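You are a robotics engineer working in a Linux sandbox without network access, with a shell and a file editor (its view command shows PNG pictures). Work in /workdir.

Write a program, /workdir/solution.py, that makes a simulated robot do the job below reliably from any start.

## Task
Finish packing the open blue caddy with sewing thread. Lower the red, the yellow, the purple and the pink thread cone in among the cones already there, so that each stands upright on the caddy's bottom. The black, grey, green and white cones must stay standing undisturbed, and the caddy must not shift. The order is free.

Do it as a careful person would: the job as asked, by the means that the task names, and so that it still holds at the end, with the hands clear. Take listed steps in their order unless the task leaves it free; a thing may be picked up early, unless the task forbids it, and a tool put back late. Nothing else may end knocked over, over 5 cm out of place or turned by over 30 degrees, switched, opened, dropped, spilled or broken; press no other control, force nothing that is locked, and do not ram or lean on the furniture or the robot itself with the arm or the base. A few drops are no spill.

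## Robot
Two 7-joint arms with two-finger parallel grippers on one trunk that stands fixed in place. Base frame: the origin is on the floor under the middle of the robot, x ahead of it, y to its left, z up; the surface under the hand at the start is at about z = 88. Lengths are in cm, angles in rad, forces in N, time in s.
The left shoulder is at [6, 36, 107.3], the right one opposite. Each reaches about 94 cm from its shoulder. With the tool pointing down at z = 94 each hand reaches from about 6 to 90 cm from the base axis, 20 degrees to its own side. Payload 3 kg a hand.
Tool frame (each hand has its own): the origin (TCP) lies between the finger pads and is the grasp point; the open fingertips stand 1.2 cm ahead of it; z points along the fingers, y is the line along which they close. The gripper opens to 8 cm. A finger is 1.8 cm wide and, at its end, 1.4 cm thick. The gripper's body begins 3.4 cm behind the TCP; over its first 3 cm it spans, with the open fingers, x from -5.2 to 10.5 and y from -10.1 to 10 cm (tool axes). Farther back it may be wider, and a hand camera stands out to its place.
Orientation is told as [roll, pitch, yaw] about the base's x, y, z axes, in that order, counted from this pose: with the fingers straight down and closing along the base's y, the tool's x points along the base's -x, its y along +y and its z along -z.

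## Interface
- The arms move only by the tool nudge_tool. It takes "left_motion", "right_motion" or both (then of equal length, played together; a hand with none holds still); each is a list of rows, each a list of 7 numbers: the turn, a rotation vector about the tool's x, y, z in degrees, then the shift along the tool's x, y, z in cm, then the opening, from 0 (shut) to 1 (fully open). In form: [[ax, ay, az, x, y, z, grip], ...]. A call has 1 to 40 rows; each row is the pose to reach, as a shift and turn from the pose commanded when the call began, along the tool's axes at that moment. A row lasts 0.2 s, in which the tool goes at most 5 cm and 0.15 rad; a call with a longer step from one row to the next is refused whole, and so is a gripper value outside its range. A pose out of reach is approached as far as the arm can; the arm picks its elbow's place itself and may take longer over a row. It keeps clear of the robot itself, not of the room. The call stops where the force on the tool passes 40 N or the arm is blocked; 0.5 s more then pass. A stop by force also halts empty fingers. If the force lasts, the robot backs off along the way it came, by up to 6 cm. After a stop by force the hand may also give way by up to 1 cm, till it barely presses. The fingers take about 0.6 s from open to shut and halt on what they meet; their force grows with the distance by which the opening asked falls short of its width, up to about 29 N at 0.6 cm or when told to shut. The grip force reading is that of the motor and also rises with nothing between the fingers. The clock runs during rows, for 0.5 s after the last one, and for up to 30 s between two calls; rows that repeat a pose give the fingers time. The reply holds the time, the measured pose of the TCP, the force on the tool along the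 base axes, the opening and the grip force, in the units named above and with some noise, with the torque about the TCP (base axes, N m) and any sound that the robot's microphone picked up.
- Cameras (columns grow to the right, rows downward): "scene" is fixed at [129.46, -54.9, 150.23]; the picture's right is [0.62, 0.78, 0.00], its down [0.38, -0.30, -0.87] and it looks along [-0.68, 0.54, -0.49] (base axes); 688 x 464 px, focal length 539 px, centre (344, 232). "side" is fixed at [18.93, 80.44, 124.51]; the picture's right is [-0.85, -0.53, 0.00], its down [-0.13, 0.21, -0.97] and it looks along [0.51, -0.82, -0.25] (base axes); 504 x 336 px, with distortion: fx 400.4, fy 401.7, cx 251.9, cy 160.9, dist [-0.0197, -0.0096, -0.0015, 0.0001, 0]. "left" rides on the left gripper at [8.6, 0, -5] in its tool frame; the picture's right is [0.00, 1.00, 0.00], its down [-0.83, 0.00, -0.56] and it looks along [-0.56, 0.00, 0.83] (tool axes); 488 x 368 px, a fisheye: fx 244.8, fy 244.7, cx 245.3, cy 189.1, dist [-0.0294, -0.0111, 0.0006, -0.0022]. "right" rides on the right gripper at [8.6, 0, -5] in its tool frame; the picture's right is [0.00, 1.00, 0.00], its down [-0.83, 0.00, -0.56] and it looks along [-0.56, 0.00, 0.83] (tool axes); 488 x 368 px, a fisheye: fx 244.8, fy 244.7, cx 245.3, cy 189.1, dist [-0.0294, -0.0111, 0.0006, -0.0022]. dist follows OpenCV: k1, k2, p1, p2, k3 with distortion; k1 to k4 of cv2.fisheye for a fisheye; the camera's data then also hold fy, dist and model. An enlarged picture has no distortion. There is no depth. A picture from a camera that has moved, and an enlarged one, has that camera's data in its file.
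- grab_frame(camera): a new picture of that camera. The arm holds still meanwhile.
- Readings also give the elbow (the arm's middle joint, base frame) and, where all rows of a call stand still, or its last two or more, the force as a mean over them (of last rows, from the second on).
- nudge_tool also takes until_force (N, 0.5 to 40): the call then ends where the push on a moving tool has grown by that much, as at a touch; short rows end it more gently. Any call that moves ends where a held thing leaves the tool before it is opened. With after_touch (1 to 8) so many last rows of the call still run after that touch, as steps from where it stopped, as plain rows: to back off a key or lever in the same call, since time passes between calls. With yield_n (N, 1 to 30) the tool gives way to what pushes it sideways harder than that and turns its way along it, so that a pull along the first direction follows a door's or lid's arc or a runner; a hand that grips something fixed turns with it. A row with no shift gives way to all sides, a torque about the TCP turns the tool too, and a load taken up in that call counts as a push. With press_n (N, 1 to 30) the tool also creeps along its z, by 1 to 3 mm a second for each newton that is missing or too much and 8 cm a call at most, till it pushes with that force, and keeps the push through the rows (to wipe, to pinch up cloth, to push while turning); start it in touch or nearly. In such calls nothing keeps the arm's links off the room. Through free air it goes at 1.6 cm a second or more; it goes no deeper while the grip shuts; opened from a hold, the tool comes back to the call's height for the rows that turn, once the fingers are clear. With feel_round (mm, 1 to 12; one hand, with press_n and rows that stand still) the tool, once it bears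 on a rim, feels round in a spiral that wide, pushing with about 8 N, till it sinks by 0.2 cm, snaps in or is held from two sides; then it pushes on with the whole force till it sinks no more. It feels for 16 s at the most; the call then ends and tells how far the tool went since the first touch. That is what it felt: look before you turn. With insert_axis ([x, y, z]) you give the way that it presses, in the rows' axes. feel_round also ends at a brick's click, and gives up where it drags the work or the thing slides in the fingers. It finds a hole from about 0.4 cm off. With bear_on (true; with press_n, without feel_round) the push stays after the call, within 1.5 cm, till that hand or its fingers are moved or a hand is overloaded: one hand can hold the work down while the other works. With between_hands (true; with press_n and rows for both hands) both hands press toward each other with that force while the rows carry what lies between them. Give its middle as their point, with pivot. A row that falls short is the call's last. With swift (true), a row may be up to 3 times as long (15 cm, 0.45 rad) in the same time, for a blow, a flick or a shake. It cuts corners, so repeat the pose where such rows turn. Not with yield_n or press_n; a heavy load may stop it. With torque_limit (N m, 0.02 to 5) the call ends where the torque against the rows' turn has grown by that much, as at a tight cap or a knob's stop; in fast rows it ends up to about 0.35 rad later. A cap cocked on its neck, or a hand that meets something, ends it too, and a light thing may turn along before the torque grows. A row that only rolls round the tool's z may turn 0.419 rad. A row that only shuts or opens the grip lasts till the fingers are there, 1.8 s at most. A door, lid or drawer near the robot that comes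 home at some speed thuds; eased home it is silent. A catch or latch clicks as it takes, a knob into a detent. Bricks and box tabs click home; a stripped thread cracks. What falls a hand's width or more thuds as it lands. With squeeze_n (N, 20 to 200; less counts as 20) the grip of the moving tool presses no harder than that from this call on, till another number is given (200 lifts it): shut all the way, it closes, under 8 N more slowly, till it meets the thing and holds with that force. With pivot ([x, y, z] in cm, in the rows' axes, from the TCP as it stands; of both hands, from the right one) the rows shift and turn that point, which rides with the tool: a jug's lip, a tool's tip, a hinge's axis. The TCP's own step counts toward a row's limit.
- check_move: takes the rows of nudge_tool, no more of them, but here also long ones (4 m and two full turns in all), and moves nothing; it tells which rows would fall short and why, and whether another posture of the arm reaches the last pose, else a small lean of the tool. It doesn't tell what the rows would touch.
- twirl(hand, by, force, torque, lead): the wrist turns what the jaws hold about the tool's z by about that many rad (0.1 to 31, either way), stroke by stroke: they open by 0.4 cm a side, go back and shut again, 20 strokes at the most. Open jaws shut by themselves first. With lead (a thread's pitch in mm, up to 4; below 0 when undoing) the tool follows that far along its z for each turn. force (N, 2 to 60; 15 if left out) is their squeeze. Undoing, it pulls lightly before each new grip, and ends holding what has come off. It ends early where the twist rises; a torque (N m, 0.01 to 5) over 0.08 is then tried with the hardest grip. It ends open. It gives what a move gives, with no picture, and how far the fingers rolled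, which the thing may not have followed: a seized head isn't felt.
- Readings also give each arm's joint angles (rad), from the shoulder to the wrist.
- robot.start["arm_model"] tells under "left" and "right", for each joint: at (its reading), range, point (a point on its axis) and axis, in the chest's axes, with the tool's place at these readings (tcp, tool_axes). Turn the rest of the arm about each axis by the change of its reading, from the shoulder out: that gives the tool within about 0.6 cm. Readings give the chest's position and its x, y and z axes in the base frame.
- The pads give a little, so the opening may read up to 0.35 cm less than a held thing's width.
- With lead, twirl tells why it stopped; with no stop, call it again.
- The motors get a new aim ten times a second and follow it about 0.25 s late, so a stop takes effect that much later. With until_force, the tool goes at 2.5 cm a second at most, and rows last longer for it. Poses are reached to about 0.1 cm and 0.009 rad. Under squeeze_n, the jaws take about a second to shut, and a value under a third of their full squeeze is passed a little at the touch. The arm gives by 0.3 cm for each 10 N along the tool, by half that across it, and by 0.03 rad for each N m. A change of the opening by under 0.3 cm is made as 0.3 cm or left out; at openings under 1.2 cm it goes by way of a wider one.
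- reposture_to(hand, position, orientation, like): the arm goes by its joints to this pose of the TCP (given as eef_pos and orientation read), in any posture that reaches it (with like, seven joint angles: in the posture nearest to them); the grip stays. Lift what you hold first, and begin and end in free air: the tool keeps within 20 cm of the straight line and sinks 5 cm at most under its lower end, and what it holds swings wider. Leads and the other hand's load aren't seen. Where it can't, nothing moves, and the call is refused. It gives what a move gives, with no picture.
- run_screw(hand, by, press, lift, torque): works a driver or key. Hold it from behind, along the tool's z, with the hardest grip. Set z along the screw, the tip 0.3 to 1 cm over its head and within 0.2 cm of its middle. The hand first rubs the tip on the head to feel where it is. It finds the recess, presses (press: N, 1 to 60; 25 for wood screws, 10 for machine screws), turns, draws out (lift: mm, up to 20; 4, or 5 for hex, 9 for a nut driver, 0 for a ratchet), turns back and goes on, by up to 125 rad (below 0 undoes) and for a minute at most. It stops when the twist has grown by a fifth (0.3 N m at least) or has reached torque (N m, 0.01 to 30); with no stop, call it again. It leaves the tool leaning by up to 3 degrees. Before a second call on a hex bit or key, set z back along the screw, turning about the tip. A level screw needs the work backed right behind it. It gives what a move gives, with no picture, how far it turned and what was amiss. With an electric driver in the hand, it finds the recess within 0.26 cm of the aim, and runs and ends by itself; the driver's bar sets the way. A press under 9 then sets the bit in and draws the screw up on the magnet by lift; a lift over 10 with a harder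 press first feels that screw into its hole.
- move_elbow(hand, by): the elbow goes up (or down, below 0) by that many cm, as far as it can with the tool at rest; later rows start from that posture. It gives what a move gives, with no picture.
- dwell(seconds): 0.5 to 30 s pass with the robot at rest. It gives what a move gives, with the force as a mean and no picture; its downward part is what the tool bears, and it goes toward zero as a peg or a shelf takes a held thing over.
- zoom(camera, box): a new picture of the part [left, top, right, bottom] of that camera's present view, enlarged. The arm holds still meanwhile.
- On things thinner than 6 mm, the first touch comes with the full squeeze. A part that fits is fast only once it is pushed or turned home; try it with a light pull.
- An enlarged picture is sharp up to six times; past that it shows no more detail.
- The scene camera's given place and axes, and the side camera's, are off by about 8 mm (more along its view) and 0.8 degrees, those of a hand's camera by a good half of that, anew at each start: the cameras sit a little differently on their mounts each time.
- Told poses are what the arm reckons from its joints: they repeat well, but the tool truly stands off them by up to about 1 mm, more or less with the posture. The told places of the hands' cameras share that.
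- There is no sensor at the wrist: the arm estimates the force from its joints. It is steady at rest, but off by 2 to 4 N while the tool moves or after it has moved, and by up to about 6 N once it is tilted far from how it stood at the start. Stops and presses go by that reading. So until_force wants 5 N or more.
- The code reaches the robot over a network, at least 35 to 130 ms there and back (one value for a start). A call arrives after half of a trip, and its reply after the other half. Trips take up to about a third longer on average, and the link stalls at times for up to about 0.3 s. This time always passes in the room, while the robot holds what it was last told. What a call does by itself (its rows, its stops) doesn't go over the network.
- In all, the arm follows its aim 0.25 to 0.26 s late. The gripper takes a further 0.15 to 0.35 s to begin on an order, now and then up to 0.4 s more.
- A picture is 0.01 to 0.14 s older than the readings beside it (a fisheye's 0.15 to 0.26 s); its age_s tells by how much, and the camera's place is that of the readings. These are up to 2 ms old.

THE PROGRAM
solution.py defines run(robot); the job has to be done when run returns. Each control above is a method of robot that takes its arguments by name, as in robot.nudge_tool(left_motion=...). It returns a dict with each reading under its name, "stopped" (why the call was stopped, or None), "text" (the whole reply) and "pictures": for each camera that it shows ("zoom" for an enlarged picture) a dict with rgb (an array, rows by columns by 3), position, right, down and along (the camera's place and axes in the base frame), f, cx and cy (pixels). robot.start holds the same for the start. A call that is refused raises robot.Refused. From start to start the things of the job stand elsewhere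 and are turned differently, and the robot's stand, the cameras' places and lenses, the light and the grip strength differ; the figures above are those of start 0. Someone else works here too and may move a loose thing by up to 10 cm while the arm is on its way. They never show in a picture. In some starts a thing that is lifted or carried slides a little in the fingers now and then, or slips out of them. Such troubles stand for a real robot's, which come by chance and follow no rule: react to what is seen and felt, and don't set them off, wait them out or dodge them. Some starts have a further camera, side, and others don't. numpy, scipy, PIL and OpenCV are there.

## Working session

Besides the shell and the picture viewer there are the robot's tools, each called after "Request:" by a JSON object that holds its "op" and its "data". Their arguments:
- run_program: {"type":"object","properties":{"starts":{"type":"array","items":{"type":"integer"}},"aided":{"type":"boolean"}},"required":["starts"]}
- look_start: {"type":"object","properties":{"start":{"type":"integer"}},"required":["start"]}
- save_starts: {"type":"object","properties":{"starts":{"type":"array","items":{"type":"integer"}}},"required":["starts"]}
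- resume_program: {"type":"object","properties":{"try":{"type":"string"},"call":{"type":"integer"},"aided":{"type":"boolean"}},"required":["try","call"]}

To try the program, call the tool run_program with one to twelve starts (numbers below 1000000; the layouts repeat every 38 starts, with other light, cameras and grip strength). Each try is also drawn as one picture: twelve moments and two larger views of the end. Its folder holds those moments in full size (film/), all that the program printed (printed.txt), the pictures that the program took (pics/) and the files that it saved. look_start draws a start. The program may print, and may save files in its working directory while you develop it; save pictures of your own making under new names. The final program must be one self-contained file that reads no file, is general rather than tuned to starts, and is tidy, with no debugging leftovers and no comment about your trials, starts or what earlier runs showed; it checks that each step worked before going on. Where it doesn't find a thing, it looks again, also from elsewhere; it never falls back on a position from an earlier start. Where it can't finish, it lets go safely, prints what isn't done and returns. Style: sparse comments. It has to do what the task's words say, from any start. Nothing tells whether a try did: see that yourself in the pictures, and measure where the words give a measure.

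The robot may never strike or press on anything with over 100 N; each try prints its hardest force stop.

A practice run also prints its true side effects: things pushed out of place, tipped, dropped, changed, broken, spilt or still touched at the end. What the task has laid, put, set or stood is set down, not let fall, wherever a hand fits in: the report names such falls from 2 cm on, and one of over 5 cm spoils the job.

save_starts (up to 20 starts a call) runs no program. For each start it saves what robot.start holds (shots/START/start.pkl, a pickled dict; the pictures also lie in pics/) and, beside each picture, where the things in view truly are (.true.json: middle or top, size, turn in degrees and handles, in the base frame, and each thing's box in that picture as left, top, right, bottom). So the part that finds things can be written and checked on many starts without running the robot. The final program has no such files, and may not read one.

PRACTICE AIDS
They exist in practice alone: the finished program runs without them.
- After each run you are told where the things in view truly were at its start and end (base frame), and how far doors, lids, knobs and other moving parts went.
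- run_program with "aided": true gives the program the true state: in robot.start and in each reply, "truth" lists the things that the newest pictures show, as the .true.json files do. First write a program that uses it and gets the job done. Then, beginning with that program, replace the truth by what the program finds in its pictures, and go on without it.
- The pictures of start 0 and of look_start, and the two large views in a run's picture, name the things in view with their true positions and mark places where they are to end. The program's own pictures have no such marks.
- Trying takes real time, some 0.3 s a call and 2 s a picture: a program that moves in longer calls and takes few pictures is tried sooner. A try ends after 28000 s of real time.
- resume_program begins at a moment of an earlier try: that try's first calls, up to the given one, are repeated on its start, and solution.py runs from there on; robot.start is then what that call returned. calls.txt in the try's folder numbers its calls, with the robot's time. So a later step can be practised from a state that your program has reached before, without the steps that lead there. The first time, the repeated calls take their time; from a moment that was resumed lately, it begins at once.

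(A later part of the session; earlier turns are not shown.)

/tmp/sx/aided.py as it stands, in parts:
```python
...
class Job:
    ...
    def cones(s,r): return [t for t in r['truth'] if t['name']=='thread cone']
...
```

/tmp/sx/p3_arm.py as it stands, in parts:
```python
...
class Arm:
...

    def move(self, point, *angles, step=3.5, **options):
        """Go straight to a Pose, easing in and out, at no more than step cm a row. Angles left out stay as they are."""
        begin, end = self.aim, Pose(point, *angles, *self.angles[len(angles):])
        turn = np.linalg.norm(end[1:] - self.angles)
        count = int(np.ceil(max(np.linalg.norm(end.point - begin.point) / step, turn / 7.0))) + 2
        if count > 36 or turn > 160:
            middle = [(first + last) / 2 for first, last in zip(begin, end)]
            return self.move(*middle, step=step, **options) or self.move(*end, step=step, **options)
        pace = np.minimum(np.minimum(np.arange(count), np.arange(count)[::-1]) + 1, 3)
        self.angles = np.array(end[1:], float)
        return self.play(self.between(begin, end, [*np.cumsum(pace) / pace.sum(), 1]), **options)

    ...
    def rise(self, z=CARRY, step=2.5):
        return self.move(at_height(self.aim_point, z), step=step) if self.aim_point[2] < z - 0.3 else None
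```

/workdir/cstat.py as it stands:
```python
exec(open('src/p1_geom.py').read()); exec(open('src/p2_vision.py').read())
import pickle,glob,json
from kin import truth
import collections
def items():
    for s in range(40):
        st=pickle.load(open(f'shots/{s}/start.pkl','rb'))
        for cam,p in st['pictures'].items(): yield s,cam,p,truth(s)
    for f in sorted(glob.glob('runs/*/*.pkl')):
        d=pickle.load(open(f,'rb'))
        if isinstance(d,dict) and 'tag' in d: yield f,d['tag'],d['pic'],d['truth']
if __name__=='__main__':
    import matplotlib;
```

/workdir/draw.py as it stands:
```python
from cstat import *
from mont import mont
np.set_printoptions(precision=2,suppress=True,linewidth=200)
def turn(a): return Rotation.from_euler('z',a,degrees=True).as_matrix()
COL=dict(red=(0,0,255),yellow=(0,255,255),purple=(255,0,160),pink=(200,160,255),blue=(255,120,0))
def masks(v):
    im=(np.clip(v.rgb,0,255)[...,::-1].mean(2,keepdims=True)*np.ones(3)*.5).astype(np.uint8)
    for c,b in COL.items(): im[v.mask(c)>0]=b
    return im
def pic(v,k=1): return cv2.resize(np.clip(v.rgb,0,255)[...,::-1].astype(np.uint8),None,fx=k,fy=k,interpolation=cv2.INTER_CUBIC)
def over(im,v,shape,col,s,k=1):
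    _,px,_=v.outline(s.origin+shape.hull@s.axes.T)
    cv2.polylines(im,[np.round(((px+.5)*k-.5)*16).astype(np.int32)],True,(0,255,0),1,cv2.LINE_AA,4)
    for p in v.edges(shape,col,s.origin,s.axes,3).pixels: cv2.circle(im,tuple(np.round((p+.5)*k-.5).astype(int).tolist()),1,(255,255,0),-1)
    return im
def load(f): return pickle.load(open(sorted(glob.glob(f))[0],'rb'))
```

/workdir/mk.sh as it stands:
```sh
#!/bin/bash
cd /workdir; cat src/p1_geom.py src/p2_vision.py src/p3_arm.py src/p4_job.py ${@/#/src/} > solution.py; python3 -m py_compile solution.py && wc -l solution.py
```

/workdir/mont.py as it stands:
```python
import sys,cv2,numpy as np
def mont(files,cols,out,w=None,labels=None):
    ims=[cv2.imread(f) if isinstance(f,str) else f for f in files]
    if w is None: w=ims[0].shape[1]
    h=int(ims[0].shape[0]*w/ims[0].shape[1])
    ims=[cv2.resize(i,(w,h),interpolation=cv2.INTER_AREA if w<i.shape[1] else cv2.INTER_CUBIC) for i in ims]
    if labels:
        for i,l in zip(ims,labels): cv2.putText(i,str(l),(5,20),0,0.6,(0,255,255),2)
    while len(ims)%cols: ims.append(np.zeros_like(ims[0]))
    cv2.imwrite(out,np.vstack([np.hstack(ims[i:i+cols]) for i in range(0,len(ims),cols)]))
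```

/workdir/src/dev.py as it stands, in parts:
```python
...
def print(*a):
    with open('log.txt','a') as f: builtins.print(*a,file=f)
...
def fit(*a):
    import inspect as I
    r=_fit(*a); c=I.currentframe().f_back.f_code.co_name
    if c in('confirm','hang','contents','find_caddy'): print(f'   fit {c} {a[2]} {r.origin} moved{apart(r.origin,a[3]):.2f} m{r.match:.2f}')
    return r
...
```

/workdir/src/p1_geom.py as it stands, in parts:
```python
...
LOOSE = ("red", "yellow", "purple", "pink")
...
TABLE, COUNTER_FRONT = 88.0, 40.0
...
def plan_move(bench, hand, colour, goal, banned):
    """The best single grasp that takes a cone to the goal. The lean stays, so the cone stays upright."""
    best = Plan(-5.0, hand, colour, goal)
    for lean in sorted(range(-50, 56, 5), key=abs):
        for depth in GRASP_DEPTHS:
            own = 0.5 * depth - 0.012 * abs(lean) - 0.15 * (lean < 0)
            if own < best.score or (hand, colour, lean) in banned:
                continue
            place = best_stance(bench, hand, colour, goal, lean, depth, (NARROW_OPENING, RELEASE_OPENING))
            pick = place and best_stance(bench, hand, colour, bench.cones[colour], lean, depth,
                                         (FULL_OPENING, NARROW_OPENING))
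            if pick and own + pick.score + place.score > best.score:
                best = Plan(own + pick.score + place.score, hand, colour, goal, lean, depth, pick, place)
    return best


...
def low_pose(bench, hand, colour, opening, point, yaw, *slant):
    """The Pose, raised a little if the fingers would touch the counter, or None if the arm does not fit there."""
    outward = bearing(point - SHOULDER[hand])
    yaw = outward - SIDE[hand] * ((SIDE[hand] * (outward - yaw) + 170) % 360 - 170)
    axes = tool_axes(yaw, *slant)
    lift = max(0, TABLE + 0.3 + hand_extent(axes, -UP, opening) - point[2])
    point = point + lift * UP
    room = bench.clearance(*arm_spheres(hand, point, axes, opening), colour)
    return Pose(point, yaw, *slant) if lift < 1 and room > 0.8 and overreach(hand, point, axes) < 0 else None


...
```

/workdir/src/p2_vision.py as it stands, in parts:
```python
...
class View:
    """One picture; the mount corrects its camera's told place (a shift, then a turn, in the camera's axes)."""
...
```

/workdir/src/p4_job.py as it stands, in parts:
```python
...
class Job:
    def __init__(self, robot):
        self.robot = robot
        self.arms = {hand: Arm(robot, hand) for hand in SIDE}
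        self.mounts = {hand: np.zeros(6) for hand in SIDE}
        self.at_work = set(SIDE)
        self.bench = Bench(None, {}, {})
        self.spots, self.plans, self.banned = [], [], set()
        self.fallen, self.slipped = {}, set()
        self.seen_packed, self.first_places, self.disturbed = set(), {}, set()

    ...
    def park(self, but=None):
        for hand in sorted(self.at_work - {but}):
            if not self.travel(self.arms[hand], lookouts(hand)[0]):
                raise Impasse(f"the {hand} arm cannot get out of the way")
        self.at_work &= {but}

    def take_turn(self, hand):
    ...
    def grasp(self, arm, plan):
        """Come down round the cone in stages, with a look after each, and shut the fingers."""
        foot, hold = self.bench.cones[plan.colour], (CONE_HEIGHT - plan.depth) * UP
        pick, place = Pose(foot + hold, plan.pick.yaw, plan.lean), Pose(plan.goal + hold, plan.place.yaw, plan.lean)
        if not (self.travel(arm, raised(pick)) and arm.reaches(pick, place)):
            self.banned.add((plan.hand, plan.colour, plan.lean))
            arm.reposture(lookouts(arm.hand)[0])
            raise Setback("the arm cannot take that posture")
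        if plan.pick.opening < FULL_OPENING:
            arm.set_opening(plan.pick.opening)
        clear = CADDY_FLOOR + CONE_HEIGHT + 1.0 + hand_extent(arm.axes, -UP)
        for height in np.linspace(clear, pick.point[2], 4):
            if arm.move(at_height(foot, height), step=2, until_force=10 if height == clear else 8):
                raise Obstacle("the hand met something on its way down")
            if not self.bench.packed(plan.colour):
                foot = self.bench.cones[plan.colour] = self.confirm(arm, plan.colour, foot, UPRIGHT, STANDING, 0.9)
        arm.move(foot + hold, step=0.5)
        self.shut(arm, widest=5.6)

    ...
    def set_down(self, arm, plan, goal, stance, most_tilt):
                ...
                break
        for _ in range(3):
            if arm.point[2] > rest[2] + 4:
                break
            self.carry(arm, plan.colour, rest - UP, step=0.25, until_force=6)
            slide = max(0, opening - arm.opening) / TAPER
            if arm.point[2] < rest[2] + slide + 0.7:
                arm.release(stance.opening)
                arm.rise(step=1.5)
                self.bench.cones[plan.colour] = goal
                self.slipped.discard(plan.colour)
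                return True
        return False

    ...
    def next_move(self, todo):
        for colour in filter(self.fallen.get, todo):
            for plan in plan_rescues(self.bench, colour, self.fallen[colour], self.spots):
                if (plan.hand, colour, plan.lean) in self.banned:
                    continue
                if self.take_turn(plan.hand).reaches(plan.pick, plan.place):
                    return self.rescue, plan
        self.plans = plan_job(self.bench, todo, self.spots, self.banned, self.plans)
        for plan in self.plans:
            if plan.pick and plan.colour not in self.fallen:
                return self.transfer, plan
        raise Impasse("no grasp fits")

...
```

```bash
cd /workdir && cat > drift.py <<'E'
import re,glob,sys
for f in sorted(glob.glob(f'runs/{sys.argv[1]}*/log.txt')):
    out={'l':[],'r':[]}; mx={'l':0,'r':0}
    for l in open(f):
        m=re.match(r'\s+([\d.]+) ([lr]) tcp\[(.*?)\].*J\[(.*?)\]',l)
        if not m: continue
        p=[float(x) for x in m[3].split()]; J=[float(x) for x in m[4].split()]
        mx[m[2]]=max(mx[m[2]],abs(J[2]))
        if abs(p[0]-52)<.5 and abs(abs(p[1])-42)<.5 and p[2]>123: out[m[2]].append(J[2])
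    print(f[5:17],out,mx)
E
python3 drift.py 020; python3 drift.py 022; grep -n -A12 "pick 136 -20" runs/022_start72/log.txt | cut -c1-210;  grep -n -A8 "pick 139 -40" runs/022_start72/log.txt | cut -c1-210
```

```text
020_start76/ {'l': [-0.17, -0.44, -0.36], 'r': [-0.16, -0.41, -0.11, 0.05]} {'l': 0.44, 'r': 0.41}
020_start77/ {'l': [-0.17, -0.45, -0.15, 0.04], 'r': [-0.18, -0.45, -0.37, -0.11]} {'l': 0.45, 'r': 0.8}
020_start78/ {'l': [-0.16, -0.34, -0.29, -0.01], 'r': [-0.25, -0.43, -0.74, -0.75]} {'l': 0.48, 'r': 1.12}
020_start79/ {'l': [-0.23, -0.42, -0.32], 'r': [-0.12, -0.32, -0.29, -0.21]} {'l': 0.42, 'r': 0.44}
020_start80/ {'l': [-0.22, -0.41, -0.14, -0.02], 'r': [-0.18, -0.39, -0.14, 0.03]} {'l': 0.41, 'r': 0.44}
020_start81/ {'l': [-0.24, -0.24, -0.42, -0.35, -0.21], 'r': [-0.15, -0.15, -0.33, -0.07, 0.12]} {'l': 1.01, 'r': 0.51}
022_start66/ {'l': [-0.19, -0.37, -0.36, -0.36, 0.23], 'r': [-0.17, -0.35, -0.35, 0.17, -0.03]} {'l': 0.67, 'r': 0.87}
022_start67/ {'l': [-0.24, 0.37], 'r': [-0.18, -0.45, -0.44, 0.74]} {'l': 0.88, 'r': 1.94}
022_start69/ {'l': [-0.17, -0.34, -0.34, -0.32], 'r': [-0.19, -0.34, -0.07, 0.01]} {'l': 0.34, 'r': 0.42}
022_start72/ {'l': [-0.23, -0.23, -0.5, -0.77, -0.81, -0.69, -0.72, -0.44], 'r': [-0.18, -0.18, -0.46, -0.46, -0.21, -0.21, -0.48, -0.48, -0.48, -0.47, -0.47, -0.75, -0.76, -0.76, -0.25]} {'l': 1.73, 'r': 2.27}
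022_start73/ {'l': [-0.18, -0.35, -0.34, -0.03, -0.03, 0.46], 'r': [-0.16, -0.34, -0.34, 0.76, 0.87]} {'l': 0.95, 'r': 2.42}
022_start75/ {'l': [-0.16, -0.16, -0.45, -0.45, -0.21], 'r': [-0.15, -0.15, -0.42, -0.14, -0.14, -0.05]} {'l': 0.88, 'r': 0.42}
117:RESCUE right purple [ 65.15 -37.81  91.  ] -44 pick 136 -20 0 6.6 place [ 53.61 -30.32  90.46] 44 -20
118-  261.3 r tcp[ 62.66  -3.17 115.37] err0.03 y194 l-30 r0 op6.6 f[-1.7, -0.7, 0.2] rel[ -1.76  -9.33 -21.27] cone[60.9, -12.5, 94.1] tilt0  J[ 0.46  0.05  0.09  1.97 -0.26  0.64 -2.67]
119-  264.9 r tcp[ 71.72 -44.15 112.53] err0.08 y136 l-20 r0 op6.6 f[-1.1, -1.7, -0.8] rel[ -2.32   2.05 -21.23] cone[69.4, -42.1, 91.3] tilt87  J[ 0.11  0.17 -0.2   1.8  -0.23  0.91 -2.35]
120-  271.7 r tcp[ 71.77 -44.03  97.45] err0.06 y136 l-20 r0 op6.6 f[-1.2, -2.3, 0.5] rel[-2.37  1.93 -6.15] cone[69.4, -42.1, 91.3] tilt87  J[ 0.16  0.35 -0.27  1.97 -0.23  0.57 -2.29]
121-   look 21 confirm_rescue
122-   fit confirm purple [ 64.99 -37.72  91.  ] moved0.19 m0.75
123-  275.5 r tcp[ 71.65 -43.94  91.4 ] err0.94 y136 l-20 r-0 op6.6 f[-0.2, -1.2, 1.1] rel[-2.25  1.84 -0.1 ] cone[69.4, -42.1, 91.3] tilt87 stopped in row 10 (right hand): the force on the tool changed by as m
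124-purple: the hand met something on its way down; looking at everything again
125-  278.5 r tcp[ 71.64 -44.   111.47] err0.07 y136 l-20 r-0 op6.6 f[0.2, -0.3, -1.2] rel[ -2.24   1.9  -20.17] cone[69.4, -42.1, 91.3] tilt87  J[ 0.13  0.18 -0.23  1.81 -0.23  0.89 -2.34]
126-  283.4 r tcp[ 52.06 -42.11 123.99] err0.13 y18 l12 r0 op6.6 f[0.0, -0.1, -0.8]   J[ 0.09 -0.43 -0.21  2.12 -0.    1.25 -0.42]
127-   look 22 survey_g
128-   look 23 survey_g
129-  285.4 r tcp[ 52.08 -42.09 123.99] err0.09 y18 l12 r0 op7.99 f[-0.1, -0.1, -0.8]   J[ 0.09 -0.42 -0.21  2.12 -0.    1.25 -0.42]
165:RESCUE right purple [ 65.86 -38.91  91.  ] -41 pick 139 -40 0 6.6 place [ 55.69 -29.44  90.46] 8 -40
166-  356.4 r tcp[ 51.98 -42.01 123.98] err0.02 y18 l12 r0 op6.6 f[-0.6, -0.8, -0.3]   J[ 0.44 -0.48 -0.48  2.12 -0.16  1.26 -0.29]
167-  361.4 r tcp[ 72.71 -44.86 112.49] err0.05 y139 l-40 r0 op6.6 f[-1.5, -1.3, -1.5] rel[ -3.31   2.76 -21.19] cone[69.4, -42.1, 91.3] tilt87  J[ 0.56  0.15 -0.68  1.98 -0.6   0.55 -2.07]
168-  368.2 r tcp[ 72.77 -44.85  97.47] err0.10 y139 l-40 r0 op6.6 f[-2.2, -0.1, -0.8] rel[-3.37  2.75 -6.17] cone[69.4, -42.1, 91.3] tilt87  J[ 0.52  0.41 -0.69  2.07 -0.7   0.23 -1.83]
169-   look 37 confirm_rescue
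170-   fit confirm purple [ 65.61 -38.35  91.  ] moved0.61 m0.74
171-  371.1 r tcp[ 72.62 -44.61  93.61] err3.17 y139 l-40 r-0 op6.6 f[-3.9, -0.4, 3.1] rel[-3.22  2.51 -2.31] cone[69.4, -42.1, 91.3] tilt87 stopped in row 7 (right hand): the force on the tool changed by as mu
172-purple: the hand met something on its way down; looking at everything again
173-  373.9 r tcp[ 72.58 -44.46 111.52] err0.16 y139 l-40 r-0 op6.6 f[-1.5, -1.9, 0.8] rel[ -3.18   2.36 -20.22] cone[69.4, -42.1, 91.3] tilt87  J[ 0.5   0.15 -0.61  1.99 -0.63  0.53 -2.03]
```

```bash
cd /workdir && cat > t22.py <<'E'
from draw import *
import sys
last=None
for f in sorted(glob.glob(sys.argv[1]+'/*.pkl')):
    d=pickle.load(open(f,'rb'))
    sl=[t for t in d['truth'] if 'sleeve' in t['name']]
    if sl and sl[0]['centre']!=last: last=sl[0]['centre']; print(f,last)
E
python3 t22.py runs/022_start75; grep -n "look \|PUSH\|RESCUE" runs/022_start75/log.txt | sed -n 8,40p | cut -c1-120
```

```text
runs/022_start75/001_survey_g.pkl [75.0, 45.0, 88.0]
runs/022_start75/021_look_at_genexpr.pkl [62.4, 44.3, 89.1]
runs/022_start75/034_look_at_genexpr.pkl [62.8, 43.7, 89.0]
runs/022_start75/037_look_at_genexpr.pkl [63.0, 43.1, 88.9]
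22:   look 8 look_at_survey
24:   look 9 look_at_survey
33:   look 10 confirm_grasp
36:   look 11 confirm_grasp
39:   look 12 confirm_grasp
42:   look 13 confirm_grasp
47:   look 14 hang_g
52:   look 15 hang_g
65:   look 16 look_at_look_into_caddy
69:PUSH red [55.85 41.3  88.  ] 44
80:   look 17 look_at_<genexpr>
82:   look 18 look_at_<genexpr>
84:   look 19 look_at_look_into_caddy
88:RESCUE left red [58.53 42.98 91.  ] 31 pick 31 -40 0 6.6 place [66.  23.  97.1] -52 53.400000000000006
93:   look 20 confirm_rescue
107:   look 21 look_at_<genexpr>
110:   look 22 look_at_look_into_caddy
118:   look 23 confirm_grasp
121:   look 24 confirm_grasp
124:   look 25 confirm_grasp
127:   look 26 confirm_grasp
132:   look 27 hang_g
137:   look 28 hang_g
150:   look 29 look_at_look_into_caddy
154:PUSH yellow [86.43 24.37 88.  ] 62
164:   look 30 look_at_<genexpr>
166:   look 31 look_at_<genexpr>
168:   look 32 look_at_look_into_caddy
172:RESCUE left yellow [87.11 27.4  91.  ] 74 pick -106 -20 10 6.6 place [57.13 48.24 90.46] 56 -20
176:   look 33 confirm_rescue
191:   look 34 look_at_<genexpr>
194:   look 35 look_at_look_into_caddy
198:RESCUE left yellow [62.77 55.07 91.  ] -126 pick -126 -40 0 6.6 place [66.  23.  97.1] -52 53.400000000000006
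```

```bash
cd /workdir && sed -n 88,107p runs/022_start75/log.txt | cut -c1-190; cat > t20.py <<'E'
from draw import *
ims=[]
for f in ('runs/022_start75/017*','runs/022_start75/020*','runs/022_start75/021*'):
    d=load(f); ims.append(pic(View(d['pic'],d['mount'])))
ims2=[]
for f in ('runs/022_start72/021*','runs/022_start72/037*','runs/022_start69/*genexpr*'):
    d=load(f); ims2.append(pic(View(d['pic'],d['mount'])))
cv2.imwrite('v/a.png',np.vstack([np.hstack(ims),np.hstack(ims2)]))
E
python3 t20.py; sed -n 395,440p runs/022_start72/log.txt | grep -c . ; grep -n " l tcp" runs/022_start72/log.txt | awk -F'J' '{print substr($1,1,62), $NF}' | sed -n 1,60p
```

```text
RESCUE left red [58.53 42.98 91.  ] 31 pick 31 -40 0 6.6 place [66.  23.  97.1] -52 53.400000000000006
  157.3 l tcp[ 59.03  -0.57 115.32] err0.07 y-198 l-30 r0 op6.59 f[1.8, 1.3, -0.4] rel[ -1.73   9.07 -21.22] cone[57.3, 8.5, 94.1] tilt0  J[ 0.89  0.02 -0.27  2.01 -0.25  0.63 -2.68]
  161.9 l tcp[ 62.7   23.52 113.9 ] err0.04 y-84 l-35 r0 op6.59 f[1.1, -0.7, 0.4] rel[ -5.4  -15.02 -19.8 ] cone[57.3, 8.5, 94.1] tilt0  J[ 0.81  0.25 -0.46  1.63 -0.43  1.57 -1.06]
  166.6 l tcp[ 65.5   47.54 112.57] err0.08 y31 l-40 r0 op6.59 f[0.6, -2.3, -0.3] rel[ -2.1   -1.44 -21.97] cone[63.4, 46.1, 90.6] tilt93  J[-0.03  0.87 -0.59  0.68  0.58  2.36  0.21]
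  173.4 l tcp[66.29 47.66 97.42] err0.05 y31 l-40 r0 op6.59 f[1.5, -0.9, 2.5] rel[-2.89 -1.56 -6.82] cone[63.4, 46.1, 90.6] tilt93  J[ 0.12  0.89 -0.65  1.1   0.55  2.    0.07]
   look 20 confirm_rescue
   fit confirm red [58.57 43.19 91.  ] moved0.21 m1.00
  177.4 l tcp[66.35 47.86 90.48] err0.02 y31 l-40 r0 op6.59 f[0.8, -0.5, 1.3] rel[-2.95 -1.76  0.12] cone[63.4, 46.1, 90.6] tilt93  J[ 0.14  0.97 -0.65  1.16  0.59  1.89  0.04]
  179.2 l tcp[66.35 47.85 90.48] err0.03 y31 l-40 r0 op4.75 f[0.8, -0.5, 1.4] rel[-2.95 -1.75  0.12] cone[63.4, 46.1, 90.6] tilt93  J[ 0.14  0.97 -0.65  1.16  0.59  1.89  0.04]
  183.4 l tcp[ 65.53  47.59 112.51] err0.10 y31 l-40 r0 op4.75 f[1.2, -0.9, -2.3] rel[-3.03 -1.79  0.19] cone[62.5, 45.8, 112.7] tilt93  J[-0.04  0.87 -0.58  0.66  0.58  2.37  0.22]
  188.3 l tcp[ 66.03  23.04 112.58] err0.09 y-52 l53 r0 op4.75 f[0.6, -0.9, -1.4] rel[ 0.07 -0.04 -3.48] cone[66.1, 23.0, 109.1] tilt1  J[ 0.95 -0.07 -0.8   2.19  1.19  0.6  -1.67]
  194.2 l tcp[ 66.01  23.02 100.13] err0.04 y-52 l53 r0 op4.75 f[1.1, -0.7, 0.0] rel[ 0.09 -0.02 -3.53] cone[66.1, 23.0, 96.6] tilt0  J[ 0.98  0.23 -0.88  2.21  1.65  0.74 -2.07]
  198.0 l tcp[66.07 23.04 97.24] err1.64 y-52 l53 r-0 op4.75 f[-0.1, -0.2, 0.6] rel[ 0.03 -0.04 -3.44] cone[66.1, 23.0, 93.8] tilt0 stopped in row 16 (left hand): the force on the tool chang
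  199.3 l tcp[66.07 23.03 97.24] err0.01 y-52 l53 r-0 op5.15 f[0.1, -0.5, 0.7] rel[ 0.03 -0.03 -3.54] cone[66.1, 23.0, 93.7] tilt0  J[ 0.94  0.3  -0.85  2.21  1.73  0.78 -2.14]
  200.7 l tcp[66.07 23.02 97.24] err0.02 y-52 l53 r-0 op5.54 f[0.1, -0.5, 0.7] rel[ 0.03 -0.02 -3.54] cone[66.1, 23.0, 93.7] tilt0  J[ 0.94  0.3  -0.85  2.21  1.73  0.78 -2.14]
  201.9 l tcp[66.07 23.03 97.24] err0.00 y-52 l53 r-0 op6.55 f[0.2, -0.5, 0.7] rel[ 0.03 -0.03 -3.54] cone[66.1, 23.0, 93.7] tilt0  J[ 0.94  0.3  -0.85  2.21  1.73  0.78 -2.14]
  205.2 l tcp[ 66.02  22.98 111.51] err0.07 y-52 l53 r-0 op6.55 f[0.4, -0.9, -2.3] rel[  0.08   0.02 -17.81] cone[66.1, 23.0, 93.7] tilt0  J[ 0.99 -0.05 -0.85  2.19  1.22  0.61 -1.71]
  206.4 l tcp[ 66.02  22.97 111.51] err0.06 y-52 l53 r-0 op7.96 f[0.3, -0.9, -2.3] rel[  0.08   0.03 -17.81] cone[66.1, 23.0, 93.7] tilt0  J[ 0.99 -0.05 -0.85  2.19  1.22  0.61 -1.71]
  209.6 l tcp[ 60.67  24.15 117.01] err0.05 y-12 l0 r0 op7.96 f[2.7, 0.3, -0.5]   J[ 0.71 -0.01 -0.5   1.82 -0.    1.33  0.01]
   look 21 look_at_<genexpr>
46
1:  2.8 l tcp[ 51.97  42.07 124.02] err0.08 y-18 l12 r0 op7.99 [ 0.12 -0.43 -0.23  2.12 -0.01  1.25 -0.41]
17:  28.9 l tcp[ 51.97  42.05 124.02] err0.04 y-18 l12 r0 op7. [ 0.12 -0.43 -0.23  2.12 -0.01  1.25 -0.41]
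18:  33.0 l tcp[ 57.75  21.01 119.69] err0.03 y-107 l-9 r0 op7 [ 0.43 -0.07 -0.09  1.84 -0.17  1.39 -1.5 ]
19:  37.0 l tcp[ 63.46  -0.01 115.38] err0.04 y-196 l-30 r0 op [ 0.51  0.12  0.08  1.88 -0.25  0.65 -2.68]
21:  41.0 l tcp[ 70.58   3.5  117.02] err0.06 y-116 l0 r0 op7. [ 0.48  0.64 -0.02  0.88  0.01  1.62 -1.56]
23:  44.9 l tcp[ 63.59   1.32 116.94] err0.08 y-31 l0 r0 op7.9 [ 0.72  0.38 -0.24  1.3   0.09  1.46 -0.05]
30:  61.0 l tcp[ 52.    42.03 124.08] err0.09 y-18 l12 r0 op7. [ 0.47 -0.49 -0.5   2.11 -0.17  1.27 -0.29]
141:  310.6 l tcp[ 57.26  20.62 119.66] err0.11 y-107 l-9 r0 o [ 0.82 -0.09 -0.45  1.85 -0.2   1.4  -1.46]
142:  314.6 l tcp[ 62.57  -0.74 115.33] err0.15 y-197 l-30 r0  [ 0.87  0.11 -0.28  1.89 -0.2   0.65 -2.71]
144:  318.6 l tcp[ 69.79   2.72 116.94] err0.10 y-117 l0 r0 op [ 0.71  0.65 -0.41  0.91  0.25  1.62 -1.66]
146:  322.5 l tcp[ 62.79   0.76 116.97] err0.06 y-32 l0 r0 op7 [ 1.07  0.44 -0.69  1.31  0.28  1.48 -0.15]
150:  332.4 l tcp[ 52.06  42.04 123.99] err0.07 y-18 l12 r0 op [ 0.87 -0.65 -0.77  2.1  -0.41  1.33 -0.09]
152:  335.9 l tcp[ 66.04  41.97 124.02] err0.05 y12 l10 r0 op7 [ 0.92  0.05 -1.04  1.65  0.03  1.29  0.09]
154:  339.8 l tcp[ 49.98  18.03 124.01] err0.04 y-10 l-12 r0 o [ 1.18 -0.17 -0.73  1.74 -0.06  1.73  0.29]
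156:  344.1 l tcp[ 48.05  50.08 124.  ] err0.09 y20 l-10 r0 op [ 0.9  -0.5  -0.95  1.85 -0.34  1.76  0.36]
158:  348.3 l tcp[ 68.04  20.01 123.93] err0.08 y-20 l10 r0 op [ 1.13  0.27 -1.04  1.48  0.28  1.36 -0.26]
160:  352.4 l tcp[ 52.03  41.96 123.98] err0.05 y-18 l12 r0 op [ 0.95 -0.69 -0.81  2.1  -0.47  1.36 -0.04]
189:  405.9 l tcp[ 57.3   20.62 119.56] err0.13 y-107 l-9 r0 o [ 1.72 -0.29 -1.22  1.83 -0.43  1.46 -1.29]
190:  409.9 l tcp[ 62.6   -0.63 115.27] err0.11 y-197 l-30 r0  [ 2.51 -0.46 -1.73  1.84 -0.86  0.87 -2.33]
192:  412.4 l tcp[ 66.58   1.21 116.12] err3.69 y-153 l-13 r0  [ 2.85 -0.93 -1.6   1.29 -1.18  1.69 -1.67]
194:  421.4 l tcp[ 69.77   2.65 116.99] err0.10 y-117 l0 r0 op [ 0.67  0.64 -0.33  0.92  0.19  1.61 -1.63]
196:  425.3 l tcp[ 62.79   0.73 116.98] err0.04 y-32 l0 r0 op7 [ 0.97  0.41 -0.54  1.32  0.2   1.47 -0.11]
200:  435.1 l tcp[ 52.    42.02 124.  ] err0.02 y-18 l12 r0 op [ 0.74 -0.58 -0.69  2.11 -0.33  1.3  -0.16]
202:  438.5 l tcp[ 66.07  41.97 124.08] err0.11 y12 l10 r0 op7 [ 0.74  0.04 -0.85  1.65  0.01  1.29  0.1 ]
204:  442.3 l tcp[ 49.96  18.01 123.93] err0.08 y-10 l-12 r0 o [ 1.   -0.15 -0.58  1.75 -0.03  1.72  0.27]
206:  446.8 l tcp[ 48.01  49.99 124.  ] err0.01 y20 l-10 r0 op [ 0.74 -0.42 -0.85  1.87 -0.26  1.72  0.29]
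208:  450.9 l tcp[ 67.99  19.91 123.94] err0.11 y-20 l10 r0 op [ 0.95  0.21 -0.8   1.49  0.18  1.34 -0.2 ]
210:  455.0 l tcp[ 52.02  42.03 124.04] err0.05 y-18 l12 r0 op [ 0.78 -0.6  -0.72  2.1  -0.35  1.31 -0.14]
397:  858.2 l tcp[ 55.03  23.99 112.55] err0.08 y-14 l0 r0 op7 [ 0.93 -0.21 -0.65  2.11 -0.13  1.2   0.11]
399:  863.3 l tcp[ 55.01  24.01 102.08] err0.06 y-14 l0 r0 op7 [ 0.91 -0.09 -0.67  2.29 -0.07  0.93  0.05]
402:  865.0 l tcp[ 55.13  24.04 100.48] err0.03 y-14 l0 r0 op7 [ 0.91 -0.05 -0.67  2.3  -0.04  0.88  0.03]
405:  866.7 l tcp[55.09 24.03 98.8 ] err0.06 y-14 l0 r0 op7.99 [ 0.91 -0.02 -0.67  2.32 -0.02  0.84  0.01]
408:  868.5 l tcp[55.13 24.01 97.16] err0.08 y-14 l0 r0 op7.99 [ 0.9   0.01 -0.66  2.33  0.02  0.8  -0.01]
411:  870.0 l tcp[55.14 24.04 97.16] err0.07 y-14 l0 r0 op7.99 [ 0.9   0.01 -0.66  2.34  0.01  0.79 -0.01]
412:  872.0 l tcp[55.09 24.05 97.18] err0.08 y-14 l0 r0 op4.18 [ 0.9   0.01 -0.66  2.34  0.01  0.79 -0.01]
413:  875.2 l tcp[ 55.12  24.05 111.49] err0.01 y-14 l0 r0 op4 [ 0.93 -0.2  -0.65  2.13 -0.13  1.17  0.1 ]
417:  876.8 l tcp[ 55.12  24.05 111.48] err0.02 y-14 l0 r0 op4 [ 0.93 -0.2  -0.65  2.13 -0.13  1.17  0.1 ]
418:  880.0 l tcp[ 67.57   2.9  111.42] err0.09 y-13 l0 r0 op4 [ 0.9   0.54 -0.56  1.28  0.28  1.4   0.11]
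422:  881.6 l tcp[ 67.48   2.71 111.44] err0.08 y-13 l0 r0 op4 [ 0.9   0.54 -0.56  1.28  0.28  1.4   0.13]
423:  887.4 l tcp[67.5   2.62 99.37] err0.06 y-13 l0 r0 op4.18 [ 0.92  0.6  -0.55  1.5   0.33  1.13  0.09]
424:  890.3 l tcp[67.49  2.64 97.58] err1.16 y-13 l0 r0 op4.18 [ 0.92  0.62 -0.53  1.52  0.34  1.1   0.08]
425:  891.5 l tcp[67.49  2.64 97.58] err0.00 y-13 l0 r0 op4.59 [ 0.92  0.62 -0.53  1.52  0.34  1.1   0.08]
426:  892.7 l tcp[67.49  2.64 97.59] err0.01 y-13 l0 r0 op4.96 [ 0.92  0.62 -0.53  1.52  0.34  1.1   0.08]
427:  893.7 l tcp[67.49  2.64 97.59] err0.01 y-13 l0 r0 op6.6  [ 0.92  0.62 -0.53  1.52  0.34  1.1   0.08]
428:  896.9 l tcp[ 67.55   2.61 111.49] err0.07 y-13 l0 r0 op6 [ 0.88  0.53 -0.54  1.28  0.27  1.4   0.13]
429:  898.0 l tcp[ 67.55   2.61 111.48] err0.05 y-13 l0 r0 op7 [ 0.88  0.53 -0.54  1.28  0.27  1.4   0.13]
430:  902.0 l tcp[ 65.07   1.   113.48] err0.07 y-105 l-15 r0  [ 0.84  0.52 -0.34  1.2  -0.09  1.52 -1.29]
431:  906.0 l tcp[ 62.76  -0.58 115.35] err0.05 y-197 l-30 r0  [ 0.74  0.11 -0.15  1.89 -0.22  0.65 -2.7 ]
436:  911.2 l tcp[ 76.03  19.76 113.89] err0.09 y-97 l-8 r0 op [ 0.52  0.63 -0.42  1.04  0.11  1.52 -1.53]
437:  915.4 l tcp[ 87.34  40.07 112.47] err0.07 y3 l15 r0 op7. [ 0.17  0.9  -0.53  0.71  0.44  1.34 -0.12]
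439:  920.5 l tcp[ 89.22  40.11 102.3 ] err0.09 y3 l15 r0 op7. [ 0.21  0.99 -0.57  0.84  0.52  1.16 -0.17]
442:  922.2 l tcp[ 89.38  40.3  100.58] err0.02 y3 l15 r0 op7. [ 0.21  1.01 -0.56  0.85  0.52  1.12 -0.17]
445:  923.9 l tcp[89.4  40.28 98.84] err0.01 y3 l15 r0 op7.99  [ 0.22  1.02 -0.55  0.88  0.53  1.09 -0.18]
448:  925.7 l tcp[89.42 40.29 97.05] err0.06 y3 l15 r0 op7.99  [ 0.22  1.03 -0.55  0.9   0.53  1.06 -0.18]
451:  927.3 l tcp[89.42 40.3  97.08] err0.04 y3 l15 r0 op7.99  [ 0.22  1.03 -0.55  0.9   0.53  1.06 -0.18]
452:  929.2 l tcp[89.43 40.36 97.09] err0.04 y3 l15 r0 op4.93  [ 0.22  1.03 -0.55  0.9   0.52  1.06 -0.18]
453:  932.4 l tcp[ 87.63  40.19 111.54] err0.07 y3 l15 r0 op4. [ 0.17  0.92 -0.55  0.7   0.46  1.34 -0.12]
457:  934.0 l tcp[ 87.64  40.2  111.52] err0.05 y3 l15 r0 op4. [ 0.17  0.92 -0.55  0.7   0.46  1.34 -0.12]
458:  939.4 l tcp[ 62.48  -3.94 111.5 ] err0.07 y-25 l15 r0 op [ 1.12  0.32 -0.57  1.66  0.15  0.95  0.09]
462:  941.0 l tcp[ 62.47  -3.97 111.48] err0.05 y-25 l15 r0 op [ 1.12  0.32 -0.57  1.66  0.15  0.95  0.09]
```

View /workdir/v/a.png

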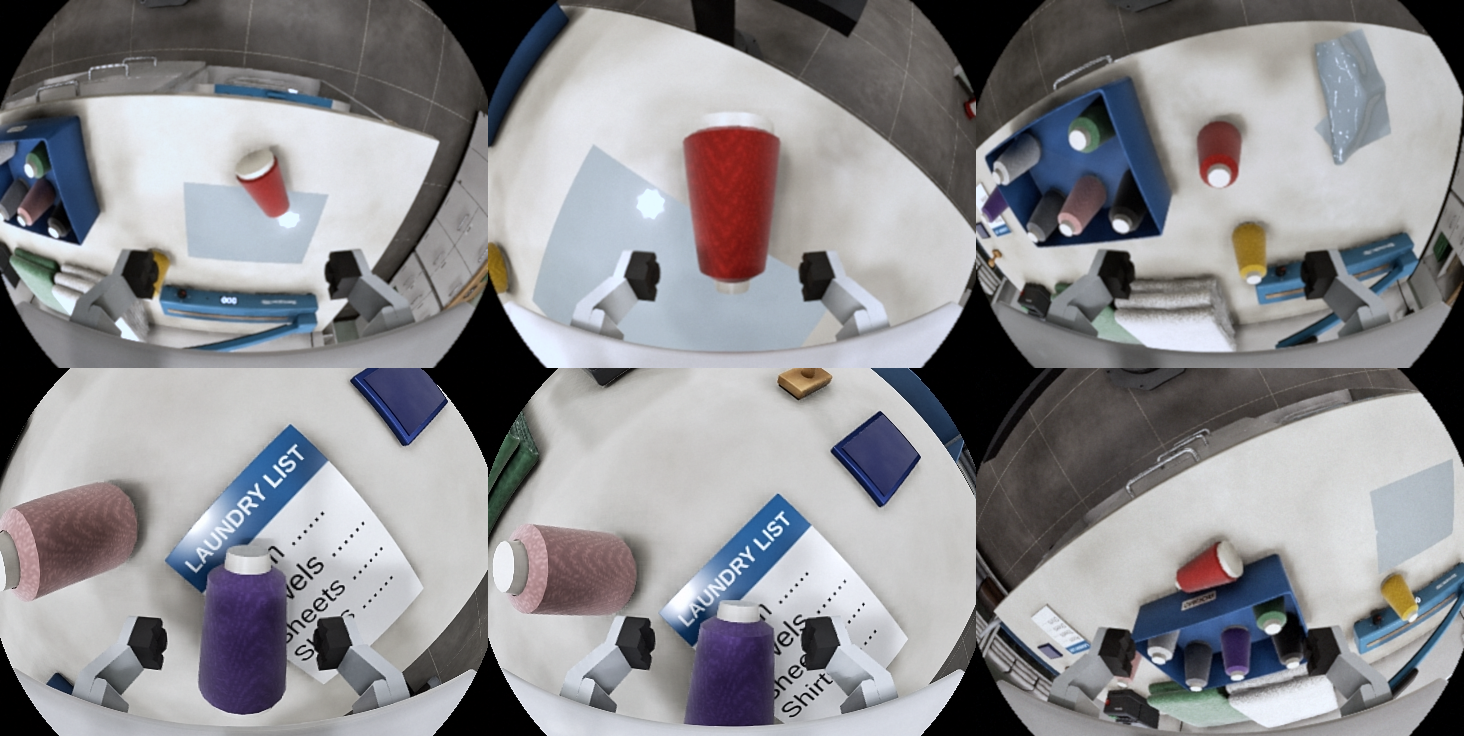

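```bash
cd /workdir && grep -n " 352.4 s\| 409.9 s" runs/022_start72/calls.txt; grep -n " 15[0-9]\.[0-9] s" runs/022_start75/calls.txt; cat > src/exp3.py <<'E'

def run(robot):
    for h in ('left','right'):
        print(h,robot.start[h+'_joint angles'],robot.start[h+'_elbow'],robot.start['time'])
        for k in range(2):
            r=robot.move_elbow(hand=h,by=10)
            print(h,r[h+'_joint angles'],r[h+'_elbow'],r[h+'_eef_pos'],r['time'],r['stopped'],r['text'][:200].replace('\n',' '))
E
./mk.sh exp3.py
```

```text
134:134 352.4 s nudge_tool
159:159 409.9 s nudge_tool
66:66 155.4 s nudge_tool
67:67 155.5 s grab_frame
68:68 156.1 s check_move
69:69 157.3 s nudge_tool
1090 solution.py
```

Request:
{"op": "resume_program", "data": {"try": "022_start72", "call": 159}}

```text
start 72: the program ran to its end; ended at 415 s after 4 calls; force stops 0; side effects: none; picture: runs/023_start72/film.png
truly, at the start (base frame, cm): thread cone middle [54.9, 24.1, 93.7], turned 17.0 degrees; room caddy top [67.4, -2.0, 88.3], turned -90.0 degrees; thread cone middle [89.1, 40.3, 93.7], turned 96.0 degrees; thread cone middle [63.6, -35.5, 93.7], turned -37.0 degrees; thread cone middle [90.0, -18.9, 93.7], turned -143.0 degrees; thread cone middle [73.9, 8.5, 94.1], turned 180.0 degrees; thread cone middle [73.9, -12.5, 94.1], turned 180.0 degrees; thread cone middle [60.9, 8.5, 94.1], turned 180.0 degrees; thread cone middle [60.9, -12.5, 94.1], turned 180.0 degrees; room caddy middle [67.4, -2.0, 93.0], turned -90.0 degrees; laundry list pad middle [68.0, -48.0, 88.4], turned -86.0 degrees
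truly, at the end (base frame, cm): thread cone middle [54.9, 24.1, 93.7], turned 17.0 degrees; room caddy top [67.4, -2.0, 88.3], turned -90.0 degrees; thread cone middle [89.1, 40.3, 93.7], turned 96.0 degrees; thread cone middle [69.4, -42.1, 91.3], turned 35.0 degrees; thread cone middle [82.0, -39.0, 93.7], turned -25.0 degrees; thread cone middle [73.9, 8.5, 94.1], turned 180.0 degrees; thread cone middle [73.9, -12.5, 94.1], turned 180.0 degrees; thread cone middle [60.9, 8.5, 94.1], turned 180.0 degrees; thread cone middle [60.9, -12.5, 94.1], turned 180.0 degrees; room caddy middle [67.4, -2.0, 93.0], turned -90.0 degrees; laundry list pad middle [68.0, -48.0, 88.4], turned -86.0 degrees
truly, parts that move: tickets drawer slides from 0 (shut) to 390 (open) mm: 0 at the start, 0 to 0 on the way, 0 at the end; ticket printer print key slides from 0 (shut) to 3 (open) mm: -0 at the start, -0 to -0 on the way, -0 at the end; ticket printer power switch turns from 0 (shut) to 24 (open) degrees: -0 at the start, -0 to -0 on the way, -0 at the end; ticket printer lid turns from 0 (shut) to 95 (open) degrees: -0 at the start, -0 to -0 on the way, -0 at the end; bag sealer arm turns from 0 (shut) to 18 (open) degrees: -0 at the start, -0 to -0 on the way, -0 at the end; bag sealer timer dial turns from -80 (shut) to 80 (open) degrees: -80 at the start, -80 to -80 on the way, -80 at the end
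left [2.508, -0.456, -1.731, 1.841, -0.862, 0.866, -2.325] [22.99, 38.4, 135.1] 409.9
left [2.609, -0.295, -1.911, 1.862, -0.649, 0.764, -2.435] [20.12, 35.27, 136.7] [62.61, -0.67, 115.25] 411.0 None time: 411.0 left_eef_pos: [62.61, -0.67, 115.25] left_orientation: [0.002, 0.517, 2.852] left_contact_force: [-0.2, 0.7, -2.1] left_ft_torque: [-0.17, -0.05, -0.03] left_opening: 7.99 left_gripper_for
left [2.728, -0.22, -2.066, 1.873, -0.536, 0.724, -2.501] [18.69, 33.7, 137.28] [62.62, -0.65, 115.24] 412.1 None time: 412.1 left_eef_pos: [62.62, -0.65, 115.24] left_orientation: [0.002, 0.517, 2.852] left_contact_force: [0.4, 0.4, -1.1] left_ft_torque: [-0.01, -0.01, 0.03] left_opening: 7.99 left_gripper_force
right [0.859, -0.637, -0.761, 2.1, -0.401, 1.332, -0.101] [1.22, -50.3, 136.31] 409.9
right [0.394, -0.469, -0.445, 2.115, -0.133, 1.26, -0.318] [0.29, -42.21, 138.81] [52.04, -41.93, 124.01] 413.6 None time: 413.6 left_eef_pos: [62.61, -0.63, 115.24] left_orientation: [0.0, 0.515, 2.852] left_contact_force: [0.0, 0.8, -0.9] left_ft_torque: [-0.1, -0.03, 0.02] left_opening: 7.99 left_gripper_force: 0
right [0.061, -0.422, -0.183, 2.117, 0.012, 1.253, -0.435] [0.5, -37.81, 139.4] [52.05, -41.93, 124.02] 414.9 None time: 414.9 left_eef_pos: [62.62, -0.64, 115.23] left_orientation: [0.0, 0.515, 2.852] left_contact_force: [0.1, 0.5, -0.6] left_ft_torque: [-0.05, -0.01, 0.04] left_opening: 7.99 left_gripper_force:
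```

```bash
cd /workdir && cat runs/023_start72/printed.txt
```

```text
left [2.508, -0.456, -1.731, 1.841, -0.862, 0.866, -2.325] [22.99, 38.4, 135.1] 409.9
left [2.609, -0.295, -1.911, 1.862, -0.649, 0.764, -2.435] [20.12, 35.27, 136.7] [62.61, -0.67, 115.25] 411.0 None time: 411.0 left_eef_pos: [62.61, -0.67, 115.25] left_orientation: [0.002, 0.517, 2.852] left_contact_force: [-0.2, 0.7, -2.1] left_ft_torque: [-0.17, -0.05, -0.03] left_opening: 7.99 left_gripper_for
left [2.728, -0.22, -2.066, 1.873, -0.536, 0.724, -2.501] [18.69, 33.7, 137.28] [62.62, -0.65, 115.24] 412.1 None time: 412.1 left_eef_pos: [62.62, -0.65, 115.24] left_orientation: [0.002, 0.517, 2.852] left_contact_force: [0.4, 0.4, -1.1] left_ft_torque: [-0.01, -0.01, 0.03] left_opening: 7.99 left_gripper_force
right [0.859, -0.637, -0.761, 2.1, -0.401, 1.332, -0.101] [1.22, -50.3, 136.31] 409.9
right [0.394, -0.469, -0.445, 2.115, -0.133, 1.26, -0.318] [0.29, -42.21, 138.81] [52.04, -41.93, 124.01] 413.6 None time: 413.6 left_eef_pos: [62.61, -0.63, 115.24] left_orientation: [0.0, 0.515, 2.852] left_contact_force: [0.0, 0.8, -0.9] left_ft_torque: [-0.1, -0.03, 0.02] left_opening: 7.99 left_gripper_force: 0
right [0.061, -0.422, -0.183, 2.117, 0.012, 1.253, -0.435] [0.5, -37.81, 139.4] [52.05, -41.93, 124.02] 414.9 None time: 414.9 left_eef_pos: [62.62, -0.64, 115.23] left_orientation: [0.0, 0.515, 2.852] left_contact_force: [0.1, 0.5, -0.6] left_ft_torque: [-0.05, -0.01, 0.04] left_opening: 7.99 left_gripper_force: 
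```

```bash
cd /workdir && python3 - <<'E'
p='src/p1_geom.py'; s=open(p).read()
s=s.replace('''    """The Pose, raised a little if the fingers would touch the counter, or None if the arm does not fit there."""''','''    """The Pose, raised a little so the fingers miss what lies flat on the counter, or None if the arm does not fit."""''')
s=s.replace("lift = max(0, TABLE + 0.3 + hand_extent","lift = max(0.65, TABLE + 0.3 + hand_extent")
s=s.replace("(hand, colour, lean) in banned:","(hand, lean) in banned[colour]:")
open(p,'w').write(s)
p='src/p3_arm.py'; s=open(p).read()
s=s.replace('''    def move(self, point''','''    def raise_elbow(self):
        """The elbow creeps sideways from move to move, which shows in the third joint."""
        for _ in range(3):
            if abs(self.reply[self.hand + "_joint angles"][2]) > 0.3:
                self.reply = self.robot.move_elbow(hand=self.hand, by=10)

    def move(self, point''')
open(p,'w').write(s)
p='src/p4_job.py'; s=open(p).read()
s=s.replace('''cannot get out of the way")
''','''cannot get out of the way")
            self.arms[hand].raise_elbow()
''')
s=s.replace("self.spots, self.plans, self.banned = [], [], set()","self.spots, self.plans, self.banned = [], [], {colour: set() for colour in LOOSE}")
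s=s.replace("self.banned.add((plan.hand, plan.colour, plan.lean))","self.banned[plan.colour].add((plan.hand, plan.lean))")
s=s.replace("if (plan.hand, colour, plan.lean) in self.banned:","if (plan.hand, plan.lean) in self.banned[colour]:")
s=s.replace('''        arm.rise(step=1.5)
        self.bench.cones[plan.colour] = plan.goal
''','''        arm.rise(step=1.5)
        self.bench.cones[plan.colour] = plan.goal
        self.banned[plan.colour].clear()
''')
open(p,'w').write(s)
E
./mk.sh dev.py
```

```text
1141 solution.py
```

Request:
{"op": "resume_program", "data": {"try": "022_start75", "call": 67, "aided": true}}

```text
start 75: the program ran to its end; ended at 467 s after 143 calls; force stops 0; side effects: none; picture: runs/024_start75/film.png
truly, at the start (base frame, cm): thread cone middle [55.8, 41.4, 93.7], turned 133.0 degrees; room caddy top [63.8, -2.0, 88.3], turned -90.0 degrees; thread cone middle [86.3, 24.5, 93.7], turned 50.0 degrees; thread cone middle [64.3, -30.1, 93.7], turned -121.0 degrees; thread cone middle [76.5, -23.2, 93.7], turned -99.0 degrees; thread cone middle [70.3, 8.5, 94.1], turned 180.0 degrees; thread cone middle [70.3, -12.5, 94.1], turned 180.0 degrees; thread cone middle [57.3, 8.5, 94.1], turned 180.0 degrees; thread cone middle [57.3, -12.5, 94.1], turned 180.0 degrees; film sleeve middle [75.0, 45.0, 88.0], its own corners [[85.0, 58.0, 88.0], [65.0, 58.0, 88.0], [65.0, 32.0, 88.0], [85.0, 32.0, 88.0]], 100% lying open; room caddy middle [63.8, -2.0, 93.0], turned -90.0 degrees; laundry list pad middle [68.0, -48.0, 88.4], turned -86.0 degrees; bag sealer timer dial middle [96.8, 30.0, 91.2], turned to -80.0 degrees (shut -80.0, open 80.0)
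truly, at the end (base frame, cm): thread cone middle [63.8, 3.9, 94.1], turned 43.0 degrees; room caddy top [63.8, -2.0, 88.3], turned -90.0 degrees; thread cone middle [58.0, -1.7, 94.1], turned 32.0 degrees; thread cone middle [63.8, -7.7, 94.1], turned -41.0 degrees; thread cone middle [69.6, -2.0, 94.1], turned -53.0 degrees; thread cone middle [70.3, 8.5, 94.1], turned 180.0 degrees; thread cone middle [70.3, -12.5, 94.1], turned 180.0 degrees; thread cone middle [57.3, 8.5, 94.1], turned 180.0 degrees; thread cone middle [57.3, -12.5, 94.1], turned 180.0 degrees; laundry list pad middle [68.0, -48.0, 88.4], turned -86.0 degrees; film sleeve middle [75.0, 45.0, 88.0], its own corners [[85.0, 58.0, 88.0], [65.0, 58.0, 88.0], [65.0, 32.0, 88.0], [85.0, 32.0, 88.0]], 100% lying open
truly, parts that move: bag sealer timer dial turns from -80 (shut) to 80 (open) degrees: -80 at the start, -80 to -80 on the way, -80 at the end; tickets drawer slides from 0 (shut) to 390 (open) mm: 0 at the start, 0 to 0 on the way, 0 at the end; ticket printer power switch turns from 0 (shut) to 24 (open) degrees: -0 at the start, -0 to -0 on the way, -0 at the end; bag sealer arm turns from 0 (shut) to 18 (open) degrees: -0 at the start, -0 to -0 on the way, -0 at the end
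```

Request:
{"op": "resume_program", "data": {"try": "022_start72", "call": 159, "aided": true}}

```text
start 72: the program ran to its end; ended at 1001 s after 268 calls; force stops 1, the hardest at 40 N; side effects: none; picture: runs/025_start72/film.png
truly, at the start (base frame, cm): thread cone middle [54.9, 24.1, 93.7], turned 17.0 degrees; room caddy top [67.4, -2.0, 88.3], turned -90.0 degrees; thread cone middle [89.1, 40.3, 93.7], turned 96.0 degrees; thread cone middle [63.6, -35.5, 93.7], turned -37.0 degrees; thread cone middle [90.0, -18.9, 93.7], turned -143.0 degrees; thread cone middle [73.9, 8.5, 94.1], turned 180.0 degrees; thread cone middle [73.9, -12.5, 94.1], turned 180.0 degrees; thread cone middle [60.9, 8.5, 94.1], turned 180.0 degrees; thread cone middle [60.9, -12.5, 94.1], turned 180.0 degrees; room caddy middle [67.4, -2.0, 93.0], turned -90.0 degrees; laundry list pad middle [68.0, -48.0, 88.4], turned -86.0 degrees
truly, at the end (base frame, cm): thread cone middle [67.3, 3.9, 94.1], turned 15.0 degrees; room caddy top [67.4, -2.0, 88.3], turned -90.0 degrees; thread cone middle [61.4, -1.9, 94.1], turned 68.0 degrees; thread cone middle [67.1, -7.9, 94.1], turned 91.0 degrees; thread cone middle [73.2, -2.2, 94.1], turned 5.0 degrees; thread cone middle [73.9, 8.5, 94.1], turned 180.0 degrees; thread cone middle [73.9, -12.5, 94.1], turned 180.0 degrees; thread cone middle [60.9, 8.5, 94.1], turned 180.0 degrees; thread cone middle [60.9, -12.5, 94.1], turned 180.0 degrees; laundry list pad middle [68.0, -48.0, 88.4], turned -86.0 degrees; film sleeve middle [75.0, 45.0, 88.0], its own corners [[85.0, 58.0, 88.0], [65.0, 58.0, 88.0], [65.0, 32.0, 88.0], [85.0, 32.0, 88.0]], 100% lying open
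truly, parts that move: bag sealer arm turns from 0 (shut) to 18 (open) degrees: -0 at the start, -0 to -0 on the way, -0 at the end; bag sealer timer dial turns from -80 (shut) to 80 (open) degrees: -80 at the start, -80 to -80 on the way, -80 at the end; ticket printer print key slides from 0 (shut) to 3 (open) mm: -0 at the start, -0 to -0 on the way, -0 at the end; ticket printer lid turns from 0 (shut) to 95 (open) degrees: -0 at the start, -0 to -0 on the way, -0 at the end; ticket printer power switch turns from 0 (shut) to 24 (open) degrees: -0 at the start, -0 to -0 on the way, -0 at the end; tickets drawer slides from 0 (shut) to 390 (open) mm: 0 at the start, 0 to 0 on the way, 0 at the end
```

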